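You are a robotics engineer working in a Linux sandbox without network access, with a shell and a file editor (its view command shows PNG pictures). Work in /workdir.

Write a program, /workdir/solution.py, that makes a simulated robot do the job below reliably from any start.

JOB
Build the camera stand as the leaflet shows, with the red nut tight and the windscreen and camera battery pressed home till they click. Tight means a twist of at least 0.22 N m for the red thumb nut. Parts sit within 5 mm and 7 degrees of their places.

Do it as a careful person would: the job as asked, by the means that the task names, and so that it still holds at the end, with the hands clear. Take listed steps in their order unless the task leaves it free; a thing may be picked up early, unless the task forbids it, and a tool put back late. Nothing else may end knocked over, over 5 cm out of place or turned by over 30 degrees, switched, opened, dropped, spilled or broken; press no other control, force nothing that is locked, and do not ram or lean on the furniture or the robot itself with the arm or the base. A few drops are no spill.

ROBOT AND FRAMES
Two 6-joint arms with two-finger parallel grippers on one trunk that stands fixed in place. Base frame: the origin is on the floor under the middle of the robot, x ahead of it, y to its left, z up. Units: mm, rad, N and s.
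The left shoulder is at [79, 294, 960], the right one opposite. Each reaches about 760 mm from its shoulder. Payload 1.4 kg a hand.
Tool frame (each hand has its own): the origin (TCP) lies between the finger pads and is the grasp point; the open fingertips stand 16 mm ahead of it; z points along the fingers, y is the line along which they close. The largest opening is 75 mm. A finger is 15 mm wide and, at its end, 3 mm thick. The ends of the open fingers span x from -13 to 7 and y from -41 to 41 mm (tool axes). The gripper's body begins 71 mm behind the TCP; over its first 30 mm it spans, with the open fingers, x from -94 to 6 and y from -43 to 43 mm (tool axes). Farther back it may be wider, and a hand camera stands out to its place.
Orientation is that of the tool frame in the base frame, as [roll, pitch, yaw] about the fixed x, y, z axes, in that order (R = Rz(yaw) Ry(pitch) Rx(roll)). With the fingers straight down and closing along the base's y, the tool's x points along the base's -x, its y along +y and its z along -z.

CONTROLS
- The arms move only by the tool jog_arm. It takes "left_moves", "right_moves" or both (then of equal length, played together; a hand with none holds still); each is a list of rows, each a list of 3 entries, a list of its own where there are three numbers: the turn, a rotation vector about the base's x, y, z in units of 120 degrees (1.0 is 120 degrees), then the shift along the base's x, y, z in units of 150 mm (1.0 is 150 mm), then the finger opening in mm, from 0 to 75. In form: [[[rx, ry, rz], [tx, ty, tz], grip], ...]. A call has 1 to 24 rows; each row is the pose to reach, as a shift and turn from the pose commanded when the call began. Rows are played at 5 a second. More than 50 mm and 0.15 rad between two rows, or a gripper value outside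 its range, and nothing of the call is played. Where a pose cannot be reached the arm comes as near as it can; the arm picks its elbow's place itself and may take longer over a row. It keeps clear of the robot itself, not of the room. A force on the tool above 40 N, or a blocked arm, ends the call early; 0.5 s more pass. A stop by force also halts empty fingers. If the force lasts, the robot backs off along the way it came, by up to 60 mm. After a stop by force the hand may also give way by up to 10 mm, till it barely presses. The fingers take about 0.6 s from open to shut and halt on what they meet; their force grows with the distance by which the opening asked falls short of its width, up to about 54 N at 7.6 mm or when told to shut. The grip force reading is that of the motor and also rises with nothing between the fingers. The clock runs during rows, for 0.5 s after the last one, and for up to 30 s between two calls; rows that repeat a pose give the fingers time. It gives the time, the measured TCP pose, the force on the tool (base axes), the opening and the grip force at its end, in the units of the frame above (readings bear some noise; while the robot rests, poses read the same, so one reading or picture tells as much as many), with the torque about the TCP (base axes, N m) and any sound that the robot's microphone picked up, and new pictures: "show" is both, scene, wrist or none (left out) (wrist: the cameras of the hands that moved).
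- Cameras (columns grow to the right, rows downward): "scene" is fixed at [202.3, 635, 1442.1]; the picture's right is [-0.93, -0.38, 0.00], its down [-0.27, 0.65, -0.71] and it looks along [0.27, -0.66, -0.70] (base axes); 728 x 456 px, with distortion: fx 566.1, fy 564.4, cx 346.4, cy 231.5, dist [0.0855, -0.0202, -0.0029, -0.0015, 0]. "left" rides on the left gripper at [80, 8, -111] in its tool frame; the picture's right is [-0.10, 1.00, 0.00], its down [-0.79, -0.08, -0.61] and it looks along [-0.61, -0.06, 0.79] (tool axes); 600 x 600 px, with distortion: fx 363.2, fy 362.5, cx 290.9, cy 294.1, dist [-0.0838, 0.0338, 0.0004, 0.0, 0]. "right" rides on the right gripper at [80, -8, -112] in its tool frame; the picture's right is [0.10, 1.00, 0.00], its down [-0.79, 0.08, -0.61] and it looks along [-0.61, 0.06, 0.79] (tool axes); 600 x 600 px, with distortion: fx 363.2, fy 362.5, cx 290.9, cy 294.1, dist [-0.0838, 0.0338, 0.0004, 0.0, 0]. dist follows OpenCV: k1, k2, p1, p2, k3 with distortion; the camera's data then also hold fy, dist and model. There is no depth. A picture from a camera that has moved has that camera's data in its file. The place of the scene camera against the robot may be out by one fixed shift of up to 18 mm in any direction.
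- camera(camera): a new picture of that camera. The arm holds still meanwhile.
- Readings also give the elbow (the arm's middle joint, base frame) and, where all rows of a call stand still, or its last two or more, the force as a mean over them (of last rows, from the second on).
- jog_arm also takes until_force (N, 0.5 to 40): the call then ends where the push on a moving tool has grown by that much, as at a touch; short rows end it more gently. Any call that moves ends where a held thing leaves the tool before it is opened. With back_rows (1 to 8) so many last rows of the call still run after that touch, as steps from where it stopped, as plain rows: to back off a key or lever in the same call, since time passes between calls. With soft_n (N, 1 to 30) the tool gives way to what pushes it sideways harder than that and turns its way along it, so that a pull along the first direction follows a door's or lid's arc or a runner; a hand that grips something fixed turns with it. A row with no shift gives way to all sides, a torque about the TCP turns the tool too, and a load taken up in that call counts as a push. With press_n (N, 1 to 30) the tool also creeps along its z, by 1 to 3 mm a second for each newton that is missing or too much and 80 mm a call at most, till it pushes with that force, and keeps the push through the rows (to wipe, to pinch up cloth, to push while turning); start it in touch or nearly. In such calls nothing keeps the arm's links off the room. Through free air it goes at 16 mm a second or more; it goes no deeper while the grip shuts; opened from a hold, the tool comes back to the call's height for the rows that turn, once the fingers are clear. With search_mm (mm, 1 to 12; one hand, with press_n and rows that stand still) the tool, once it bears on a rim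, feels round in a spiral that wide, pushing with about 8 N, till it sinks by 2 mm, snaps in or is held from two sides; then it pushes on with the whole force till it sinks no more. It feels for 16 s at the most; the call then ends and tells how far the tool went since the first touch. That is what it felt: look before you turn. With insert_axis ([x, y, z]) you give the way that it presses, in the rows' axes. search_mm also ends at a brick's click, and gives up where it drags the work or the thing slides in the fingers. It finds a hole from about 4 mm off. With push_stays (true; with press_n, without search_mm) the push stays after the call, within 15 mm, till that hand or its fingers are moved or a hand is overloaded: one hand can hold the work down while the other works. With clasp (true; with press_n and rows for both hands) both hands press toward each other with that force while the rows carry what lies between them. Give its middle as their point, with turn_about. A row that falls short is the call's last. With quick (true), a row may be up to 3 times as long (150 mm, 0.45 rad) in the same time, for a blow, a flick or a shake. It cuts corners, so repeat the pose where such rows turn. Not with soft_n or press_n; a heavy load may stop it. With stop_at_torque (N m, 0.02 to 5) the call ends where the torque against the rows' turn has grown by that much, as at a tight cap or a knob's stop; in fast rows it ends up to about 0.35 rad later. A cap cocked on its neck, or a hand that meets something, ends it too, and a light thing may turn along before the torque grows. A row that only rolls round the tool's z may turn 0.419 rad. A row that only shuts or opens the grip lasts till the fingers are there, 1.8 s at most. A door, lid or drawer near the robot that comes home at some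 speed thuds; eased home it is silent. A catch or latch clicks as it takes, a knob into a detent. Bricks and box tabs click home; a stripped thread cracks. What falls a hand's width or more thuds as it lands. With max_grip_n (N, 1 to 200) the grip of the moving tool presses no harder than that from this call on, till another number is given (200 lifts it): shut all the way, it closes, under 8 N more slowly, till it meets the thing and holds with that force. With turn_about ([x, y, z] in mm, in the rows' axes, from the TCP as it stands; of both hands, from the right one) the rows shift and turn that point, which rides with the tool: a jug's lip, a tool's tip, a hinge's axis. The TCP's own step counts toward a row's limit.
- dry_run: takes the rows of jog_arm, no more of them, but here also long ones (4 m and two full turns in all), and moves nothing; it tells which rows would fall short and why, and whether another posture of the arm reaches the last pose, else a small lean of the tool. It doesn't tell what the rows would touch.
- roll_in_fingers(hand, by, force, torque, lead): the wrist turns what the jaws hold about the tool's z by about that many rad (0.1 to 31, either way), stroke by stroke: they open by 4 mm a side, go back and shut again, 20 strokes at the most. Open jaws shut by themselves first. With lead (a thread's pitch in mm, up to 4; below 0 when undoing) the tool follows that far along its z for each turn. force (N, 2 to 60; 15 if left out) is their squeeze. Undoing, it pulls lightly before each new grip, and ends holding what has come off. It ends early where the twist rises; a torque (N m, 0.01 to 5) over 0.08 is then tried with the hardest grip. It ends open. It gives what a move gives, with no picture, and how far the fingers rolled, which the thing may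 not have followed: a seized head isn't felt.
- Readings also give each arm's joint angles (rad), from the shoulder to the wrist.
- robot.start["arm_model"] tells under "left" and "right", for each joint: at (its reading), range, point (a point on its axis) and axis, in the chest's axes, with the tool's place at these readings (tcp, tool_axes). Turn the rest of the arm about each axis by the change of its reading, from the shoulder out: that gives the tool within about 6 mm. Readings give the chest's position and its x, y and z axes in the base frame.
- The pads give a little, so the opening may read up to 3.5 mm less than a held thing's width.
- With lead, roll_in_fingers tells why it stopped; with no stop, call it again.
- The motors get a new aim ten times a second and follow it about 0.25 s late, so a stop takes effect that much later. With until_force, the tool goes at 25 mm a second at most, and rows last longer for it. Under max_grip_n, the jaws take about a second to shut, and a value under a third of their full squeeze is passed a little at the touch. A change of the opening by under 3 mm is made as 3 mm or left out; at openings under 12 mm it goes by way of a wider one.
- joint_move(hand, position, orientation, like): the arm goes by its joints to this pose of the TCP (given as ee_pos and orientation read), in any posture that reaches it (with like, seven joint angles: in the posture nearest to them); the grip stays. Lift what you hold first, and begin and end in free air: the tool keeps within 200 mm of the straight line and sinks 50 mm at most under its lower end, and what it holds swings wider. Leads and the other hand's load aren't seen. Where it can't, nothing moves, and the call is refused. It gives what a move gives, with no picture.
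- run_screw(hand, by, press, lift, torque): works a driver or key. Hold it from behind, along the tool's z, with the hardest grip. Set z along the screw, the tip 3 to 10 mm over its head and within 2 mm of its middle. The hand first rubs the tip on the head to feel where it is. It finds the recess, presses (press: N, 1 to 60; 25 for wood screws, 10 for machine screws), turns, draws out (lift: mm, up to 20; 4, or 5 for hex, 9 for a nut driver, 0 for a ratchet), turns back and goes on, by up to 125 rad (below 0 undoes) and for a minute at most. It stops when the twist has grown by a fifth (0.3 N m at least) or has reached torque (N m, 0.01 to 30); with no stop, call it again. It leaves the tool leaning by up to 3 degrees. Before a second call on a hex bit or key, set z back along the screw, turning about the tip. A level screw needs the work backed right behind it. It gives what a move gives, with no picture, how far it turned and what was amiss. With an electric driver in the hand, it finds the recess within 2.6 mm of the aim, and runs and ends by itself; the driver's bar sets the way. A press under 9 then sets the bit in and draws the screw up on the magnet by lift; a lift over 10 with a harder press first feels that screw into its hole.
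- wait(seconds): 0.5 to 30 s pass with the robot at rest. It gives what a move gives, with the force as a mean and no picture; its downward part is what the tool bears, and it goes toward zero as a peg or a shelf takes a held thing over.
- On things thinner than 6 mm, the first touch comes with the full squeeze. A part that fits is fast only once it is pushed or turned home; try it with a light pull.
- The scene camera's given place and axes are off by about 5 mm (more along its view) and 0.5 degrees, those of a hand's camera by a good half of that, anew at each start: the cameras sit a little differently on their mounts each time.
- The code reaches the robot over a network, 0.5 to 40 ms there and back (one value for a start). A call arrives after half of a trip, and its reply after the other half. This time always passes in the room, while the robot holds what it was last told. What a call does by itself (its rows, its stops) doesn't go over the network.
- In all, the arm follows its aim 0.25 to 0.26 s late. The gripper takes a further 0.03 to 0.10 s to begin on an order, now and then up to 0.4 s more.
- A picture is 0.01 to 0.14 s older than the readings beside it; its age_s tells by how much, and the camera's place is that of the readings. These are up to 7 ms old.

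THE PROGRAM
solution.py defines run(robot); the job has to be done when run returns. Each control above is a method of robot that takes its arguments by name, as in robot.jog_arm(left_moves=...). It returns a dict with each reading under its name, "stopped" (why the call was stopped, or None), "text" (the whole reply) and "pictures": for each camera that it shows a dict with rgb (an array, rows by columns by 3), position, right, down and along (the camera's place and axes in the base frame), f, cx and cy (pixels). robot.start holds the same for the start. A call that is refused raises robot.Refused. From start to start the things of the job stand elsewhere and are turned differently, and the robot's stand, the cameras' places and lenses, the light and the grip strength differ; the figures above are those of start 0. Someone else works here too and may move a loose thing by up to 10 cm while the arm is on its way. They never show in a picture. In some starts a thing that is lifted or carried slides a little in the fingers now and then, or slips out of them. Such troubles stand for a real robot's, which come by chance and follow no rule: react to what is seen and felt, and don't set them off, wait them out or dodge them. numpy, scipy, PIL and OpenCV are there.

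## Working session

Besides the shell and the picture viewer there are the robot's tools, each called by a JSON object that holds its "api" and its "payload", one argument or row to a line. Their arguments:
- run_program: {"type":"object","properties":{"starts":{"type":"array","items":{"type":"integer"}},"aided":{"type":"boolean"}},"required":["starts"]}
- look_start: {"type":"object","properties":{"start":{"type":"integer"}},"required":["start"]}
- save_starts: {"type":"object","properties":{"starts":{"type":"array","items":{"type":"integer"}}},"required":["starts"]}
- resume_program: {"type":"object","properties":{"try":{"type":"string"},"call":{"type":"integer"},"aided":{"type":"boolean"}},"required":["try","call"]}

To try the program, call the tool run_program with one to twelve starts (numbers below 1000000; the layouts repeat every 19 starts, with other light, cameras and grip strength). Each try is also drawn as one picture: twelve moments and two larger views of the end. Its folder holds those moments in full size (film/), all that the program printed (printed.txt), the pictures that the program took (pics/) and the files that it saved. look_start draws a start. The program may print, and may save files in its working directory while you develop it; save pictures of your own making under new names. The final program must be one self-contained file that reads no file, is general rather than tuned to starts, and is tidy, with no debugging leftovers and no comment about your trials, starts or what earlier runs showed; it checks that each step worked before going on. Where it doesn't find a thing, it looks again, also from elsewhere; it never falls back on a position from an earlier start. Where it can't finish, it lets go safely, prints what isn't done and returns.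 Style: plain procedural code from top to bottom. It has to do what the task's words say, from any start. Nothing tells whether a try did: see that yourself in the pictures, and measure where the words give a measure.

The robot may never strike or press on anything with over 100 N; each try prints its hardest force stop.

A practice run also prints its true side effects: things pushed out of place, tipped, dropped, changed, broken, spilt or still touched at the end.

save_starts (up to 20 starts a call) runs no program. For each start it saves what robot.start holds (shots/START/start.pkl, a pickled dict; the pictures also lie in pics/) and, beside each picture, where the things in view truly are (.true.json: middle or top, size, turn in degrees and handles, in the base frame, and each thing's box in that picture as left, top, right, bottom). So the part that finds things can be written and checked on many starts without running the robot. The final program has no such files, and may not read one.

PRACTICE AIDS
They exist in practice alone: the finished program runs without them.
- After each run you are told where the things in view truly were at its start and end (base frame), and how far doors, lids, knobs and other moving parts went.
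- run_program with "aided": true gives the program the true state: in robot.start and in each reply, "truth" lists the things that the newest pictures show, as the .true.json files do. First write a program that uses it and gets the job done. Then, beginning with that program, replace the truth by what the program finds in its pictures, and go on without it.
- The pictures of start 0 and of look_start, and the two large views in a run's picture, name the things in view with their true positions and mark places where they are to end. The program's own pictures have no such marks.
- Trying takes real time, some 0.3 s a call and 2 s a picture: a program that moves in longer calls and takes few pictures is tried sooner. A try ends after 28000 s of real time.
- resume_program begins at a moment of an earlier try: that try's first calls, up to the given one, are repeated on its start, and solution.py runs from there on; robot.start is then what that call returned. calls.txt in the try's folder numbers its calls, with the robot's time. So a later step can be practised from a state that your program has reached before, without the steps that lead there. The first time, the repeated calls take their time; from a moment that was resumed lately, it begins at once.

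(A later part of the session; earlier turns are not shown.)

```bash
cd /workdir; cat src/d_vision.py src/e_hands.py src/f_motion.py
```

```text
# ---------------------------------------------------------------- pictures

def view(picture, hand):
    rgb = picture["rgb"].astype(np.float32)
    u, _, v = np.linalg.svd(np.c_[picture["right"], picture["down"], picture["along"]])
    return SimpleNamespace(
        hand=hand, given=frame(picture["position"], u @ v), rgb=cv2.GaussianBlur(rgb, (0, 0), 0.8),
        tone=cv2.GaussianBlur(16 * np.sqrt(rgb + 8), (0, 0), 0.6), dist=np.array(picture["dist"], float),
        lens=np.array([[picture["f"], 0, picture["cx"]], [0, picture["fy"], picture["cy"]], [0, 0, 1]]),
        robot=[], maps={})


def project(V, points):
    """Pixels of points given in the camera's frame."""
    x, y = (points[..., k] / np.maximum(points[..., 2], 1) for k in (0, 1))
    r = np.minimum(x * x + y * y, 2.5)
    k1, k2, p1, p2 = V.dist[:4]
    scale = 1 + k1 * r + k2 * r * r
    return np.stack([V.lens[0, 0] * (x * scale + 2 * p1 * x * y + p2 * (r + 2 * x * x)) + V.lens[0, 2],
                     V.lens[1, 1] * (y * scale + p1 * (r + 2 * y * y) + 2 * p2 * x * y) + V.lens[1, 2]], -1)


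def lens_pose(V):
    return V.tool @ V.mount


def pixels(V, points):
    return project(V, carry(inv(lens_pose(V)), points))


def on_level(V, places, height):
    """Where the rays through these pixels meet a level plane."""
    T = lens_pose(V)
    xy = cv2.undistortPoints(np.asarray(places, float).reshape(-1, 1, 2), V.lens, V.dist).reshape(-1, 2)
    rays = np.c_[xy, np.ones(len(xy))] @ T[:3, :3].T
    return T[:3, 3] + rays * ((height - T[2, 3]) / np.minimum(rays[:, 2], -1e-3))[:, None]


def sample(image, places):
    flat = places.reshape(-1, 2).astype(np.float32)
    padded = np.vstack([flat, np.zeros((1024 - len(flat) % 1024, 2), np.float32)]).reshape(-1, 1024, 2)
    values = cv2.remap(image, padded, None, cv2.INTER_LINEAR, borderMode=cv2.BORDER_REPLICATE)
    return values.reshape((-1,) + image.shape[2:])[:len(flat)].reshape(places.shape[:-1] + image.shape[2:])


def in_sight(V, points, blockers):
    """Which points lie in the picture with none of the blockers, each a solid, a pose and a growth, in the way."""
    T = lens_pose(V)
    seen = carry(inv(T), points)
    places = project(V, seen)
    clear = (seen[:, 2] > 25) & (places > 3).all(1) & (places < np.array(V.rgb.shape[1::-1]) - 4).all(1)
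    rays = unit(points - T[:3, 3])
    for S, pose, grow in blockers:
        middle = carry(pose, S.middle) - T[:3, 3]
        near = clear & (middle @ middle - np.maximum(rays @ middle, 0) ** 2 < (S.radius + grow + 1) ** 2)
        if near.any():
            back = inv(pose)
            clear[near] = ~hidden(S, carry(back, points[near]), carry(back, T[:3, 3]), grow)
    return clear


def edges_in_sight(V, S, pose, blockers):
    eye = carry(inv(pose), lens_pose(V)[:3, 3])
    toward = unit(eye - S.P)
    a, b = (toward * S.N1).sum(1), (toward * S.N2).sum(1)
    i = np.flatnonzero((((a > 0) != (b > 0)) & ~S.drawn) | (S.sharp & (a > 0.05) & (b > 0.05)))
    lifted = S.P[i] + np.where(S.sunk[i, None], 7, 0) * toward[i]
    return i[in_sight(V, carry(pose, lifted), [(S, pose, -0.25)] + blockers)]


# ---------------------------------------------------------------- fitting edges

def body(S, pose, hand=None, spread=None, pivot=None):
    """A shape at a pose in the kit frame, or in a hand's tool frame.

    With a spread it may be fitted: by about so many mm and degrees along and about the pivot's axes.
    """
    return SimpleNamespace(shape=S, pose=pose, hand=hand, spread=spread, rivals=[],
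                           pivot=frame(carry(pose, S.middle)) if pivot is None else pivot)


def find_edges(V, points, tangents, reach):
    """For model edge points in the camera's frame, the picture's strongest edges across them."""
    places = project(V, points)
    along = unit(project(V, points + 0.5 * tangents) - places)
    across = np.c_[-along[:, 1], along[:, 0]]
    steps = np.arange(-reach - 2, reach + 3.0)
    lines = places[:, None] + steps[:, None] * across[:, None]
    profile = sum(sample(V.tone, lines + k * along[:, None]) for k in (-1.5, 0, 1.5)) / 3
    slope = np.sqrt(((profile[:, 2:] - profile[:, :-2]) ** 2).mean(-1)) / 2
    a, b, c = slope[:, :-2], slope[:, 1:-1], slope[:, 2:]
    offsets = steps[2:-2] + np.clip(0.5 * (a - c) / np.minimum(a - 2 * b + c, -1e-6), -0.5, 0.5)
    pull = np.stack([((project(V, points + 0.01 * e) - places) * across).sum(1) / 0.01 for e in np.eye(3)], 1)
    return offsets, np.where((b > a) & (b >= c) & (b > 1.5), np.minimum(b, 12), 0), pull


def settle(views, bodies, sigmas, others=(), start=np.zeros(6)):
    """Moves the views' hands and the free bodies till the bodies' edges lie on those in the pictures.

    Each body is told how many of its edge points were in sight, how many were met, and how far it went.
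    """
    free = [b for b in bodies if b.spread is not None]
    slot = {id(item): slice(6 * k, 6 * k + 6) for k, item in enumerate(list(views) + free)}
    prior = block_diag(*[inv(V.doubt) for V in views],
                       *[np.diag(np.r_[b.spread[:3], np.radians(b.spread[3:])] ** -2.0) for b in free])
    x, first = np.zeros(len(prior)), {id(V): V.tool for V in views} | {id(b): b.pose for b in free}
    holder = {V.hand: V for V in views}
    x[:6], views[0].tool = start, nudge(views[0].tool, start)

    def parent(b):
        return holder[b.hand].tool if b.hand else np.eye(4)

    for turn_number, sigma in enumerate(sigmas):
        if turn_number % 3 == 0:
            sights = [(V, b, edges_in_sight(V, b.shape, parent(b) @ b.pose, [
                (o.shape, parent(o) @ o.pose, 0.0 if o.shape is KIT else 0.7) for o in [*bodies, *others] if o is not b
            ] + [(o.shape, V.tool @ o.pose if o.hand else o.pose, 1.0) for o in V.robot]))
                for V in views for b in bodies]
        H, g = prior.copy(), -prior @ x
        for b in bodies:
            b.seen = b.met = 0
        for V, b, i in sights:
            if len(i) < 3:
                continue
            to_lens = inv(lens_pose(V)) @ parent(b)
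            points = carry(to_lens @ b.pose, b.shape.P[i])
            offsets, peaks, pull = find_edges(V, points, b.shape.tangent[i] @ (to_lens @ b.pose)[:3, :3].T,
                                              int(2.5 * sigma) + 1)
            votes = peaks * np.exp(-offsets ** 2 / (2 * sigma ** 2))
            best = np.arange(len(i)), votes.argmax(1)
            weight = votes[best] / (votes.sum(1) + 1.5)
            b.seen += len(i)
            b.met += np.count_nonzero((np.abs(offsets[best]) < 1.2) & (weight > 0.25))
            J = np.zeros((len(i), len(x)))
            for item, F, sign in ((V, inv(V.mount), -1), (holder.get(b.hand), to_lens, 1), (b, to_lens @ b.pivot, 1)):
                if id(item) in slot:
                    local = pull @ F[:3, :3]
                    J[:, slot[id(item)]] += sign * np.c_[local, np.cross(carry(inv(F), points), local)]
            weighted = J.T * (0.2 * weight / sigma ** 2)
            H, g = H + weighted @ J, g + weighted @ offsets[best]
        x = x + np.linalg.solve(H, g)
        for V in views:
            V.tool = nudge(first[id(V)], x[slot[id(V)]])
        for b in free:
            b.pose = nudge(b.pivot, x[slot[id(b)]]) @ inv(b.pivot) @ first[id(b)]
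    doubt = inv(H)
    for item in [*views, *free]:
        item.went, item.left = x[slot[id(item)]], doubt[slot[id(item)], slot[id(item)]]
    for b in bodies:
        b.share = b.met / max(b.seen, 1)


# ---------------------------------------------------------------- where the hands truly are

# An arm's errors: offsets of its joints, their sag, the kit's place against the arm, and the joints' play.
OFFSETS, SAG, STAND, PLAY = slice(0, 6), slice(6, 12), slice(12, 18), slice(18, 24)
USUAL_ERRORS = np.r_[np.zeros(6), np.radians([0, 0.55, 0.15, 0.45, 0, 0]), np.zeros(12)]
ERROR_SIZES = np.r_[np.radians([1, 1.2, 1.2, 2.5, 2.5, 2.5]), np.radians([0.01, 0.3, 0.3, 0.4, 0.3, 0.1]),
                    12, 12, 7, np.radians([0.3, 0.3, 2]), np.radians([0.05, 0.08, 0.08, 0.15, 0.15, 0.15])]
BACKLASH = np.radians(0.09)
PICTURE_ERROR = np.diag(np.r_[0.25, 0.25, 0.25, np.radians([0.05, 0.05, 0.05])] ** 2)


def new_hand(name, reading):
    hand = SimpleNamespace(name=name, errors=USUAL_ERRORS, doubt=np.diag(ERROR_SIZES ** 2), kit=None, mount=None,
                           white=None, grip=WIDEST, load=None, held_width=0)
    take_reading(hand, reading)
    hand.aim, hand.q_seen = hand.read, hand.q
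    return hand


def take_reading(hand, reading):
    hand.read = frame(reading[hand.name + "_ee_pos"],
                      Rotation.from_euler("xyz", reading[hand.name + "_orientation"]).as_matrix())
    hand.q = backward(hand.name, hand.read)[0]
    hand.width = max(reading[hand.name + "_width"], 0)
    hand.force = np.array(reading.get(hand.name + "_mean force", reading[hand.name + "_wrist_force"]))
    hand.torque = np.array(reading[hand.name + "_wrist_torque"])


def play_left(hand, q):
    """The share of the joints' play, as last seen, that still holds at these angles."""
    return np.exp(-np.abs(q - hand.q_seen) / 0.25)


def joint_errors(hand, q, errors):
    T, joints = forward(hand.name, q)
    lever = (T @ [-40, 0, -110, 1])[:, None, :3] - joints[:, [0, 0, 1, 2, 3, 3]]
    left = np.cross(Z, unit(joints[:, 0] - [60, 300 * SIDE[hand.name], 960]))
    axes = np.stack([0 * left, left, left, left, np.cross(left, unit(joints[:, 3] - joints[:, 2])), T[:, :3, 2]], 1)
    moments = (np.cross(Z, lever) * axes).sum(2) / [1, 400, 300, 150, 100, 10]
    return errors[..., OFFSETS] + errors[..., SAG] * moments + errors[..., PLAY] * play_left(hand, q)


def kit_pose(hand):
    """The kit frame in the base frame, as this arm finds it."""
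    return nudge(hand.kit, hand.errors[STAND])


def posture(hand):
    return hand.q + joint_errors(hand, hand.q, hand.errors)[0]


def tool_pose(hand):
    return inv(kit_pose(hand)) @ forward(hand.name, posture(hand))[0][0]


def postures_for(hand, poses):
    return backward(hand.name, kit_pose(hand) @ poses)


def readings_for(hand, q):
    """The poses that are read when the arm truly has these postures."""
    first = q - joint_errors(hand, q, hand.errors)
    return forward(hand.name, q - joint_errors(hand, first, hand.errors))[0]


def expect(hand, V):
    """Gives a new view the pose that the arm's known errors lead one to expect, and its doubt."""
    keep = np.ones(24)
    keep[PLAY] = play_left(hand, hand.q)
    hand.errors, hand.q_seen = hand.errors * keep, hand.q
    hand.doubt = hand.doubt * np.outer(keep, keep) + np.diag((1 - keep ** 2) * ERROR_SIZES ** 2)
    trials = hand.errors + 1e-3 * np.diag(ERROR_SIZES)
    q = np.tile(hand.q, (24, 1))
    poses = forward(hand.name, q + joint_errors(hand, q, trials))[0]
    V.tool, V.mount = tool_pose(hand), hand.mount
    slopes = np.array([gap(V.tool, inv(nudge(hand.kit, e[STAND])) @ T) for e, T in zip(trials, poses)]).T
    slopes /= 1e-3 * ERROR_SIZES
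    V.doubt = slopes @ hand.doubt @ slopes.T + np.outer(slopes[:, 0], slopes[:, 0]) * BACKLASH ** 2 + PICTURE_ERROR
    V.gain = hand.doubt @ slopes.T @ inv(V.doubt)


def learn(hand, V):
    """Takes what a fitted view shows into the arm's errors."""
    hand.errors = hand.errors + V.gain @ V.went
    hand.doubt = hand.doubt - V.gain @ (V.doubt - V.left) @ V.gain.T
    V.doubt = V.left


def fit_mount(hand, V):
    """Finds where the camera sits on its hand from the outlines of the fingers."""
    V.tool, V.mount = inv(hand.read) @ V.given, np.eye(4)
    V.doubt = np.diag([2.5] * 3 + [0.004] * 3) ** 2
    fingers = [body(shape(f[:2]), frame(side * hand.width / 2 * Y)) for side, f in FINGERS.items()]
    for b in fingers:
        b.shape.sharp[:] = False
        b.shape.N1[b.shape.P[:, 2] < -45] = b.shape.N2[b.shape.P[:, 2] < -45] = 0
    best = None
    for shift in (0 * X, 3 * X, -3 * X, 3 * Y, -3 * Y):
        trial = copy(V)
        trial.tool = nudge(V.tool, np.r_[shift, 0, 0, 0])
        settle([trial], fingers, (5, 4, 3, 2, 1.5, 1, 1, 0.7, 0.7))
        share = np.mean([b.share for b in fingers])
        if best is None or share > best[0] + 0.03:
            best = share, trial.tool
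    return best


# ---------------------------------------------------------------- free room

SHELF = solid([box(-200, 135, -420, 420, 600, 925)])
LINK_RADIUS = 48.0


def place_of(job, b):
    return tool_pose(job.hands[b.hand]) @ b.pose if b.hand else b.pose


def arm_solids(hand, q=None, opening=None, bare=False):
    """The gripper and the links of an arm, each with its pose in the kit frame."""
    T, joints = forward(hand.name, posture(hand) if q is None else q)
    back = inv(kit_pose(hand))
    links = solid([limb(a, b, LINK_RADIUS - 6) for a, b in zip(joints[0], joints[0, 1:])])
    return [(gripper(hand.width if opening is None else opening, bare), back @ T[0]), (links, back)]


def obstacles(job, hand, skip=(), other_arm=True):
    found = [(S, np.eye(4)) for S in (*FIXTURES, LEAFLET, TRAY)] + [(SHELF, inv(kit_pose(hand)))]
    found += [(b.shape, place_of(job, b)) for name, b in job.things.items()
              if name not in skip and b.hand != hand.name]
    return found + (arm_solids(job.hands[OTHER[hand.name]]) if other_arm else [])


def room(points, solids, cap=30.0, floor=True):
    """For each set of points, their least distance from the solids; the ground counts as a little farther."""
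    flat = points.reshape(-1, 3)
    least = np.minimum(flat[:, 2] - ground(flat, 3) + 2.5, cap) if floor else np.full(len(flat), cap)
    x, y, z = np.ascontiguousarray(flat.T)
    for S, pose in solids:
        corners = carry(pose, S.corners)
        low, high = corners.min(0) - cap, corners.max(0) + cap
        near = np.flatnonzero((z < high[2]) & (x > low[0]) & (x < high[0]) & (y > low[1]) & (y < high[1]) & (z > low[2]))
        if len(near):
            least[near] = np.minimum(least[near], distance(S, carry(inv(pose), flat[near])))
    return least.reshape(points.shape[:-1]).min(-1)


def spread_over(poses, points):
    return points @ poses[:, :3, :3].transpose(0, 2, 1) + poses[:, None, :3, 3]


def clearance(hand, q, solids, opening, load=None):
    """How near the arm comes to the solids in each posture."""
    T, joints = forward(hand.name, q)
    back = inv(kit_pose(hand))
    links = np.concatenate([np.linspace(joints[:, k], joints[:, k + 1], n, axis=1)[:, skip:]
                            for k, n, skip in ((0, 6, 3), (1, 7, 1), (2, 3, 1))], 1)
    fingers = np.vstack([points + side * opening / 2 * Y for side, points in FINGER_SKIN.items()])
    least = np.minimum(room(spread_over(back @ T, fingers), solids), room(spread_over(back @ T, PALM_SKIN), solids, 34) - 4)
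    if load is not None:
        least = np.minimum(least, room(spread_over(back @ T, load), solids))
    return np.minimum(least, room(carry(back, links), solids, 30 + LINK_RADIUS) - LINK_RADIUS)


def load_skin(job, hand):
    b = job.things.get(hand.load)
    return None if b is None else carry(b.pose, b.shape.skin[::3])


# ---------------------------------------------------------------- moving

def absorb(job, reply):
    for hand in job.hands.values():
        take_reading(hand, reply)
    job.heard += reply["text"].lower()


def play(job, hand, poses, may_stop=False, **options):
    """Sends the tool through poses, given as they are read. Tells whether it was stopped on the way."""
    poses = [T for a, b in zip([hand.aim, *poses], poses) for T in steps_to(a, apart(a, b), 45, 0.14)]
    for k in range(0, len(poses), 24):
        steps = [apart(hand.aim, T) for T in poses[k:k + 24]]
        rows = [[(s[3:] / np.radians(120)).tolist(), (s[:3] / 150).tolist(), float(hand.grip)] for s in steps]
        reply = job.robot.jog_arm(**{hand.name + "_moves": rows}, **options)
        absorb(job, reply)
        hand.aim = hand.read if reply["stopped"] else poses[k:k + 24][-1]
        if hand.load and hand.grip == 0 and lost_load(job, hand, reply):
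            job.things.pop(hand.load)
            name, hand.load = hand.load, None
            raise Trouble(f"the {name} slipped out of the {hand.name} hand")
        if reply["stopped"]:
            if may_stop:
                return True
            raise Trouble(f"the {hand.name} arm was stopped: {reply['stopped']}")
    return False


def lost_load(job, hand, reply):
    return hand.width < min(2, hand.held_width - 3) or "left the" in str(reply["stopped"])


def steps_to(start, step, length, angle=0.1):
    count = int(max(size(step)[0] / length, np.linalg.norm(step[3:]) / angle)) + 1
    return [shove(start, step * k / count) for k in range(1, count + 1)]


def reading_at(hand, pose):
    q = postures_for(hand, pose)
    if leeway(q)[0] < -0.06:
        raise Trouble(f"a pose is out of the {hand.name} arm's reach")
    return readings_for(hand, q)[0]


def glide(job, hand, pose, length=12.0, hold=1, **options):
    """Moves the tool in a straight line by as much as it is away from the pose."""
    poses = steps_to(hand.aim, apart(hand.read, reading_at(hand, pose)), length)
    return play(job, hand, poses + poses[-1:] * hold, **options)


def home_in(job, hand, pose, tip):
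    """Brings a point that rides with the tool onto its place against the joints' friction, each time from above."""
    goal, lever = reading_at(hand, pose), frame(tip)
    for gain in (0.9, 0.6, 0.5):
        error = apart(hand.read @ lever, goal @ lever)
        if np.linalg.norm(error[:2]) < 0.7 and abs(error[2]) < 2 and size(error)[1] < 1:
            return
        aim = shove(hand.aim @ lever, gain * error) @ inv(lever)
        play(job, hand, steps_to(hand.aim, apart(hand.aim, raised(aim, 12)), 8)
             + [raised(aim, height) for height in (12, 9, 6, 4, 2.5, 1.5, 0.7, 0)])


def twists(hand, q, tip):
    """For each posture, the joints' torques (N mm) that one newton downward at the tip calls for."""
    q = np.atleast_2d(q)[:, None] + 1e-4 * np.eye(7, 6, -1)
    heights = (forward(hand.name, q.reshape(-1, 6))[0][:, 2] @ np.r_[tip, 1]).reshape(-1, 7)
    return (heights[:, :1] - heights[:, 1:]) / 1e-4


def leaning(hand, pose, tip, force):
    """The command that makes the soft joints press straight down at the tip while the tool is read at this pose."""
    q = backward(hand.name, pose)
    return forward(hand.name, q + force * twists(hand, q, tip) / STIFFNESS)[0][0]


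def set_grip(job, hand, opening, **options):
    hand.grip = opening
    play(job, hand, [hand.aim] * 2, **options)


def between(hand, postures):
    """Closely spaced postures along straight lines in the joints, and how far along each one is."""
    q = [postures[0][None]]
    for a, b in zip(postures, postures[1:]):
        q.append(np.linspace(a, b, int(np.abs((b - a) * [650, 600, 450, 260, 220, 130]).max() / 14) + 2)[1:])
    q = np.vstack(q)
    T = forward(hand.name, q)[0]
    shifts = np.linalg.norm(np.diff(T[:, :3, 3], axis=0), axis=1)
    turns = np.linalg.norm(np.diff(T[:, :3, :3], axis=0), axis=(1, 2)) / np.sqrt(2)
    return q, np.r_[0, np.cumsum(np.maximum(shifts, 300 * turns) + 1e-6)]


def detours(hand, start, goal):
    """Lists of postures to pass through, the plainest first."""
    def lifted(q, height):
        up = backward(hand.name, raised(forward(hand.name, q)[0][0], height))
        return up[0] if leeway(up)[0] > 0.03 else q - [0, height / 450, 0, 0, 0, 0]

    yield []
    heights = (0, 40, 90, 160, 240)
    for a, b in sorted(((a, b) for a in heights for b in heights), key=sum)[1:]:
        yield [lifted(start, a), lifted(goal, b)]
    chance = np.random.default_rng(0)
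    for _ in range(120):
        middle = (start + goal) / 2 + chance.normal(size=6) * [0.4, 0.3, 0.3, 0.4, 0.4, 0.4] - [0, 0.45, 0, 0, 0, 0]
        yield [lifted(start, chance.choice(heights[:3])), middle, lifted(goal, chance.choice(heights[:3]))]


def travel(job, hand, pose, opening=None):
    """Takes the hand to a pose along a way that keeps clear of all that is known, slowly where it is close."""
    start, goal = posture(hand), postures_for(hand, pose)[0]
    solids, load = obstacles(job, hand), load_skin(job, hand)
    opening = hand.grip if opening is None else opening
    wide, best = max(hand.width, opening), None
    for through in detours(hand, start, goal):
        if through and leeway(np.array(through)).min() < 0:
            continue
        q, along = between(hand, [start, *through, goal])
        free = clearance(hand, q, solids, wide, load)
        needed = np.minimum(20, np.minimum(free[0] - 1 + 0.2 * along, free[-1] - 1 + 0.2 * (along[-1] - along)))
        spare = (free - needed).min()
        if best is None or spare > best[0]:
            best = spare, q, along, free
        if spare >= 0:
            break
    spare, q, along, free = best
    if spare < -8:
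        raise Trouble(f"no free way for the {hand.name} arm")
    marks = [0.0]
    while marks[-1] < along[-1]:
        near = free[np.abs(along - marks[-1]) < 40].min()
        marks.append(marks[-1] + min(np.clip(1.3 * near, 10, 36), 12 + 0.6 * marks[-1], 6 + 0.5 * (along[-1] - marks[-1])))
    poses = readings_for(hand, np.array([np.interp(marks[1:], along, angles) for angles in q.T]).T)
    slack = apart(hand.read, hand.aim)
    hand.grip = opening
    play(job, hand, [shove(T, slack * max(0, 0.8 - 0.2 * k)) for k, T in enumerate([*poses, *[poses[-1]] * 2])])
    hand.aim = shove(hand.aim, 0.3 * apart(hand.aim, hand.read))


def park(job, hand):
    """Takes the hand up and out to its own side."""
    rest = inv(kit_pose(hand)) @ frame((290, 420 * SIDE[hand.name], 1010)) @ spin(Y, 180)
    if size(apart(tool_pose(hand), rest))[0] > 30:
        travel(job, hand, rest)
```

```bash
cd /workdir; cat src/g_looking.py src/h_finding.py
```

```text
# ---------------------------------------------------------------- looking

GAZE = unit(np.array([0, -0.33, 1.0]))
BOARD_POINTS = np.array([p for p in level_grid(BOARD, 15, 0).reshape(-1, 3) if not within(PLATE, p, 15)])


def body_pose(V, b):
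    return V.tool @ b.pose if b.hand else b.pose


def robot_bodies(job, V):
    """The grippers and links as bodies that may hide things."""
    found = []
    for hand in job.hands.values():
        own = V.hand == hand.name
        (fingers, pose), (links, back) = arm_solids(hand, bare=own)
        found += [body(fingers, np.eye(4), hand.name)] if own else [body(fingers, pose), body(links, back)]
    return found


def things_as_seen(job, views, skip=()):
    own = {V.hand for V in views}
    return [b if b.hand in own else body(b.shape, place_of(job, b)) for name, b in job.things.items()
            if name in PARTS and name not in skip]


def snap(job, hand):
    return view(job.robot.camera(camera=hand.name)["pictures"][hand.name], hand.name)


def fit_kit(V, others, sigmas, start=np.zeros(6)):
    trial, kit = copy(V), body(KIT, np.eye(4))
    settle([trial], [kit], sigmas, others, start)
    trial.share, trial.seen, trial.met = kit.share, kit.seen, kit.met
    return trial


def look(job, hand, V=None):
    """Takes a picture and finds from the kit's edges where it was taken from."""
    V = V or snap(job, hand)
    expect(hand, V)
    V.robot, others = robot_bodies(job, V), things_as_seen(job, [V])
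    best = fit_kit(V, others, (6, 5, 4, 3, 2, 1.5, 1, 1))
    if best.share < 0.72 and best.seen > 80:
        unsure, wide, chance = copy(hand), copy(V), np.random.default_rng(0)
        unsure.doubt = hand.doubt + np.diag(np.r_[np.zeros(18), np.full(6, 0.012 ** 2)])
        expect(unsure, wide)
        for _ in range(14):
            trial = fit_kit(wide, others, (14, 10, 7, 5, 3, 2, 1.5, 1, 1), chance.multivariate_normal(np.zeros(6), wide.doubt))
            if trial.share > best.share + 0.1 and trial.seen > 0.7 * best.seen:
                best, hand.doubt = trial, unsure.doubt if trial.share > 0.55 else hand.doubt
            if best.share > 0.72:
                break
    V.share = best.share
    if best.share > 0.55:
        learn(hand, best)
        V = best
    board = BOARD_POINTS[in_sight(V, BOARD_POINTS, [(b.shape, body_pose(V, b), 3) for b in V.robot + others])]
    if len(board) > 40 or hand.white is None:
        hand.white = np.median(sample(V.rgb, pixels(V, board)) if len(board) else V.rgb.reshape(-1, 3), 0)
    V.white = hand.white
    return V


def viewpoint(job, hand, points, distances, cost=None, skip=(), keep_off=()):
    """A tool pose from which the hand's camera sees the points; cost rates the directions toward the camera."""
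    target = points.mean(0)
    heading, rise, span, roll = (a.ravel() for a in np.meshgrid(
        np.radians(np.arange(0, 360, 15)), np.radians([12, 25, 40, 55, 70]), distances, np.radians(np.arange(0, 360, 30))))
    back = np.c_[np.cos(rise) * np.cos(heading), np.cos(rise) * np.sin(heading), np.sin(rise)]
    level = unit(np.cross(Z, back))
    right = np.cos(roll)[:, None] * level + np.sin(roll)[:, None] * np.cross(back, level)
    lenses = np.tile(np.eye(4), (len(back), 1, 1))
    lenses[:, :3, :3] = np.stack([right, np.cross(right, back), -back], 2) @ np.array([X, np.cross(GAZE, X), GAZE])
    lenses[:, :3, 3] = target + span[:, None] * back
    poses = lenses @ inv(hand.mount)
    q = postures_for(hand, poses)
    costs = (0.15 * np.linalg.norm(q - posture(hand), axis=1) + 3 * np.maximum(0, 0.35 - leeway(q))
             + 0.004 * np.abs(span - distances[0]) + (0 if cost is None else cost(back)))
    order = np.argsort(costs)
    order = order[leeway(q[order]) > 0.1]
    solids = obstacles(job, hand) + list(keep_off)
    screens = obstacles(job, hand, (*skip, "unknown"))
    best = None
    for batch in np.array_split(order, len(order) // 60 + 1):
        if not len(batch) or best is not None and costs[batch[0]] > best[0]:
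            break
        for k in batch[clearance(hand, q[batch], solids, WIDEST, load_skin(job, hand)) > 20]:
            covered = np.any([hidden(S, carry(inv(T), points), carry(inv(T), lenses[k, :3, 3]), 0) for S, T in screens], 0)
            if best is None or costs[k] + 3 * covered.mean() < best[0]:
                best = costs[k] + 3 * covered.mean(), poses[k]
    if best is None:
        raise Trouble(f"the {hand.name} camera finds no place to look from")
    return best[1]


def from_above(back):
    return 3 * (1 - back[:, 2])


def greenness(V):
    r, g, b = V.rgb.transpose(2, 0, 1)
    return np.clip((g - np.maximum(r, b)) / (g + 15), 0, 0.25)


def fit_plate(job, hand, V):
    """Finds the kit from the plate's green patch in this view, and learns the arm's errors from it."""
    V.tool, V.mount = tool_pose(hand), hand.mount
    green = greenness(V)
    outlines = cv2.findContours((green > 0.11).astype(np.uint8), cv2.RETR_EXTERNAL, cv2.CHAIN_APPROX_NONE)[0]
    patch = shape([*KIT.pieces[:1], painted(box(*PLATE, 0, PLATE_TOP), None, 1000)])
    for outline in sorted(outlines, key=cv2.contourArea, reverse=True)[:2]:
        middle, sides, angle = cv2.minAreaRect(on_level(V, outline[:, 0], PLATE_TOP)[:, :2].astype(np.float32))
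        if not (85 < min(sides) < 140 and 150 < max(sides) < 220):
            continue
        heading = (angle + (90 if sides[0] > sides[1] else 0) + 90) % 180 - 90
        trial = copy(hand)
        trial.kit = kit_pose(hand) @ frame((*middle, 0)) @ spin(Z, heading) @ frame((-np.mean(GREEN[:2]), 0, 0))
        rough = copy(V)
        rough.tone = cv2.merge([200 * green] * 3)
        expect(trial, rough)
        settle([rough], [body(patch, np.eye(4))], (20, 15, 10, 6, 4, 3, 2, 1.5),
               [body(gripper(hand.width, True), np.eye(4), hand.name)])
        learn(trial, rough)
        job.hands[hand.name] = trial
        fitted = look(job, trial, V)
        if fitted.share > 0.6:
            return fitted
        job.hands[hand.name] = hand
    return None


def find_kit(job, name):
    """Lets one hand look over the table till it has the plate well in view."""
    for x, y in ((0, 0), (0, 0), (0, 130), (0, -130), (-90, 0), (90, 0), (0, 250), (0, -250)):
        hand = job.hands[name]
        patch = carry(frame((x - 20, y, PLATE_TOP)), square(50, 80, 0))
        travel(job, hand, viewpoint(job, hand, patch, (400, 450), from_above), WIDEST)
        V = fit_plate(job, hand, snap(job, hand))
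        if V:
            return V
    raise Trouble("the stand plate is not to be found")


# ---------------------------------------------------------------- finding the parts

WORK_AREA = (-200, 225, -480, 480)
HUES = {"red": (-6, 20), "orange": (-53, 15), "yellow": (-78, 13), "blue": (138, 25)}
PAST_THE_EDGE = box(-600, -186, -900, 900, -60, TABLE_TOP)
PLAIN = ("silver", "white")
RESTING = (3, 3, 2, 5, 5, 8)


def colour_map(V, colour):
    """From 1 where the picture has this colour to -1 where it has not."""
    if colour not in V.maps:
        r, g, b = np.log((V.rgb + 4) / (V.white + 4).astype(np.float32)).transpose(2, 0, 1)
        strength, light = np.hypot(r - g, b - g), np.maximum(np.maximum(r, g), b)
        if colour in HUES:
            hue, width = HUES[colour]
            value = np.minimum((strength - 0.33) / 0.1, (width - np.abs(np.degrees(np.arctan2(b - g, r - g)) - hue)) / 6)
        elif colour == "dark":
            value = np.minimum((-0.52 - light) / 0.12, (0.3 - strength) / 0.08)
        elif colour == "light":
            value = np.maximum((light + 0.6) / 0.12, (strength - 0.17) / 0.06)
        else:
            usual = cv2.medianBlur(np.clip(80 * light + 160, 0, 255).astype(np.uint8), 75)
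            odd = np.maximum(np.abs(light - (usual - 160.0) / 80), cv2.medianBlur(np.uint8(100 * np.minimum(strength, 2)), 75) / 300)
            value = np.minimum((odd - 0.1) / 0.06, (0.25 - strength) / 0.08)
        V.maps[colour] = np.clip(value, -1, 1).astype(np.float32)
    return V.maps[colour]


def outline(V, piece, pose):
    """The outline of a convex piece in the picture, or None."""
    corners = np.vstack([piece["low"], piece["high"]]) if "planes" in piece else piece["edges"][:, 0]
    points = carry(inv(lens_pose(V)) @ pose, corners)
    points = points[points[:, 2] > 20]
    return cv2.convexHull(np.round(project(V, points)).astype(np.int32)) if len(points) > 2 else None


def unexplained(V, colour, others):
    """1 where the picture may show a part of this colour, 0 where something known stands."""
    mask = np.ones(V.rgb.shape[:2], np.float32)
    known = [(p, np.eye(4)) for p in KIT.pieces[3:]]
    if colour not in HUES:
        for piece, value in ((PAST_THE_EDGE, 0), (KIT.pieces[2], 0), (KIT.pieces[0], 1)):
            edge = np.concatenate([np.linspace(a, b, 12) for a, b in piece["edges"][:, :2]])
            polygon = outline(V, dict(edges=edge[:, None]), np.eye(4))
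            if polygon is not None:
                cv2.fillConvexPoly(mask, polygon, value)
    for piece, pose in known + [(p, body_pose(V, b)) for b in V.robot + others for p in b.shape.pieces]:
        polygon = outline(V, piece, pose) if "planes" in piece else None
        if polygon is not None:
            cv2.fillConvexPoly(mask, polygon, 0)
    return cv2.erode(mask, np.ones((5, 5)))


def figure(V, S, pose):
    """The part as the view would show it: 1 for its colour, 2 for a light patch; and where that cut-out lies."""
    eye = carry(inv(pose), lens_pose(V)[:3, 3])
    polygons = [(outline(V, p, pose), 1 if "planes" in p else 2) for p in S.pieces if p.get("colour") == S.colour
                or p.get("colour") == "light" and unit(eye - p["edges"][0, 0]) @ p["edges"][0, 2] > 0.15]
    if any(polygon is None for polygon, _ in polygons):
        return None, None
    x, y, width, height = cv2.boundingRect(np.vstack([polygon for polygon, _ in polygons]))
    if max(width, height) > 900:
        return None, None
    drawing = np.zeros((height, width), np.uint8)
    for polygon, value in polygons:
        cv2.fillConvexPoly(drawing, polygon - (x, y), value)
    return drawing, np.array([x, y])


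def cut_out(image, corner, shape_):
    return cv2.warpAffine(image, np.c_[np.eye(2), -corner], shape_[::-1], flags=cv2.INTER_NEAREST)


def colour_match(V, S, pose, mask):
    """The area in mm2 that has the expected colour less that which has not, and the whole area in view."""
    drawing, corner = figure(V, S, pose)
    if drawing is None:
        return 0.0, 0.0
    weight = cut_out(mask, corner, drawing.shape) * (np.linalg.norm(
        carry(pose, S.middle) - lens_pose(V)[:3, 3]) / V.lens[0, 0]) ** 2
    match = sum((cut_out(colour_map(V, colour), corner, drawing.shape) * weight)[drawing == value].sum()
                for value, colour in ((1, S.colour), (2, "light")))
    return match, weight[drawing > 0].sum()


def seeds(S, views, masks):
    """The places with most of the part's colour, each with the view that shows it best."""
    grid = level_grid(WORK_AREA, 5, carry(S.rests[0], S.core)[2])
    flat = grid.reshape(-1, 3)
    maps = [(sample(cv2.GaussianBlur((colour_map(V, S.colour) + 0.7) * mask, (0, 0), 9), pixels(V, flat))
             * in_sight(V, flat, [])).reshape(grid.shape[:2]) for V, mask in zip(views, masks)]
    total = np.sum(maps, 0) * ~within(TRAY_AREA, grid, -10) * np.where(grid[..., 0] > BOARD[1], 0.6, 1)
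    for _ in range(5):
        k = np.unravel_index(total.argmax(), total.shape)
        if total[k] < 0.25:
            return
        total[np.linalg.norm(grid - grid[k], axis=2) < 45] = 0
        yield grid[k], int(np.argmax([m[k] / np.linalg.norm(lens_pose(V)[:3, 3] - grid[k]) ** 0.3
                                      for m, V in zip(maps, views)]))


def guesses(S, V, mask, seed):
    """Ways in which the part could lie near a seed, by how well its outline covers its colour."""
    evidence, level, spot, found = colour_map(V, S.colour) * mask, float(ground(seed)), pixels(V, seed), []
    patch = np.maximum(evidence, colour_map(V, "light") * mask * 0.5)
    for rest in S.rests:
        for yaw in range(0, 360, 10):
            pose = spin(Z, yaw) @ rest
            core = carry(pose, S.core)
            drawing, corner = figure(V, S, frame(on_level(V, spot, level + core[2])[0] - core) @ pose)
            if drawing is None:
                continue
            pad = max(drawing.shape) * 2 // 3
            window = np.add(drawing.shape, 2 * pad).tolist()
            match = sum(cv2.matchTemplate(cut_out(image, corner - pad, window), np.float32(drawing == value), cv2.TM_CCORR)
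                        for value, image in ((1, evidence), (2, patch)) if (drawing == value).any())
            _, score, _, shift = cv2.minMaxLoc(match)
            there = on_level(V, spot + shift - pad, level + core[2])[0]
            found.append((score, frame(there - core + (ground(there) - level) * Z) @ pose))
    kept, top = [], max([score for score, _ in found], default=0)
    for score, pose in sorted(found, key=lambda f: -f[0]):
        if score > 0.6 * top and len(kept) < 5 and not any(alike(S, pose, T) for T in kept):
            kept.append(pose)
    return kept


def alike(S, A, B):
    """Whether the part's coloured body has about the same outline in two poses."""
    return (np.linalg.norm(carry(A, S.core) - carry(B, S.core)) < 15
            and any(size(apart(nearest_turn(S, A @ T, B), B))[1] < 15 for T in S.twins))


def nearest_turn(S, pose, aim):
    """Of the poses in which the part looks as in this one, the one turned most like aim."""
    best = max((pose @ T for T in S.turns), key=lambda T: np.trace(T[:3, :3].T @ aim[:3, :3]))
    if S.round:
        D = best[:3, :3].T @ aim[:3, :3]
        best = best @ spin(Z, np.degrees(np.arctan2(D[1, 0] - D[0, 1], D[0, 0] + D[1, 1])))
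    return best


def offset(S, pose, aim):
    """How many mm and degrees a part is from where it should be."""
    pose = nearest_turn(S, pose, aim)
    return np.linalg.norm(carry(pose, S.middle) - carry(aim, S.middle)), size(apart(pose, aim))[1]


def twins(S, pose):
    """The other poses in which the part's coloured body fills the same room."""
    found = [pose]
    for T in S.twins:
        if all(differ(S, pose @ T, other, 6, 25) for other in found) and carry(pose @ T, S.corners)[:, 2].min() > -15:
            found.append(pose @ T)
    return found[1:]


def differ(S, A, B, mm, degrees):
    shift, angle = offset(S, A, B)
    return shift > mm or angle > degrees


def rate(S, pose, views, masks, others, spread=RESTING):
    """Fits a guess to the views that show it and tells how well it agrees with them."""
    used = [k for k, V in enumerate(views) if in_sight(V, carry(pose, S.skin[::20]), [
        (b.shape, body_pose(V, b), 0) for b in V.robot]).mean() > 0.3]
    b = body(S, pose, spread=spread)
    b.score, b.share, b.match, b.seen = -np.inf, 0, 0, 0
    if used:
        settle([copy(views[k]) for k in used], [b], (4, 3, 3, 2, 1.5, 1, 1), [body(KIT, np.eye(4)), *others])
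        match, area = np.sum([colour_match(views[k], S, b.pose, masks[k]) for k in used], 0)
        usual = max(np.abs(T[2, :3] - b.pose[2, :3]).max() < 0.5 for T in [S.rests[0] @ T for T in S.turns] + [np.eye(4)])
        b.match = match / max(area, 1)
        b.score = b.met - 0.55 * b.seen + match / (40 if S.colour in PLAIN else 12) + 15 * usual
    return b


def plausible(b):
    if b.shape.colour in PLAIN:
        return b.share > 0.6 and b.seen > 50
    return b.share > 0.52 and b.match > 0.25 and b.seen > 30


def search(job, name, views, hints=()):
    """All the ways in which the views allow the part to lie, the best first."""
    S, others = PARTS[name], things_as_seen(job, [], (name,))
    masks = [unexplained(V, S.colour, others) for V in views]
    found = [rate(S, pose, views, masks, others, (1.5, 1.5, 2, 2, 2, 3)) for pose in hints]
    for seed, k in seeds(S, views, masks):
        if any(plausible(b) and b.share > 0.72 for b in found):
            break
        first = sorted((rate(S, pose, views, masks, others) for pose in guesses(S, views[k], masks[k], seed)),
                       key=lambda b: -b.score)
        found += first
        for b in first[:2]:
            found += [rate(S, pose, views, masks, others) for pose in twins(S, b.pose)]
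    found = sorted(filter(plausible, found), key=lambda b: -b.score)
    return [b for k, b in enumerate(found) if all(differ(S, b.pose, o.pose, 6, 25) for o in found[:k])]


def holder_poses(S):
    return [frame(S.holder[:3]) @ T for T in about_z(4 if len(S.turns) == 1 else 1)] if S.holder else []
```

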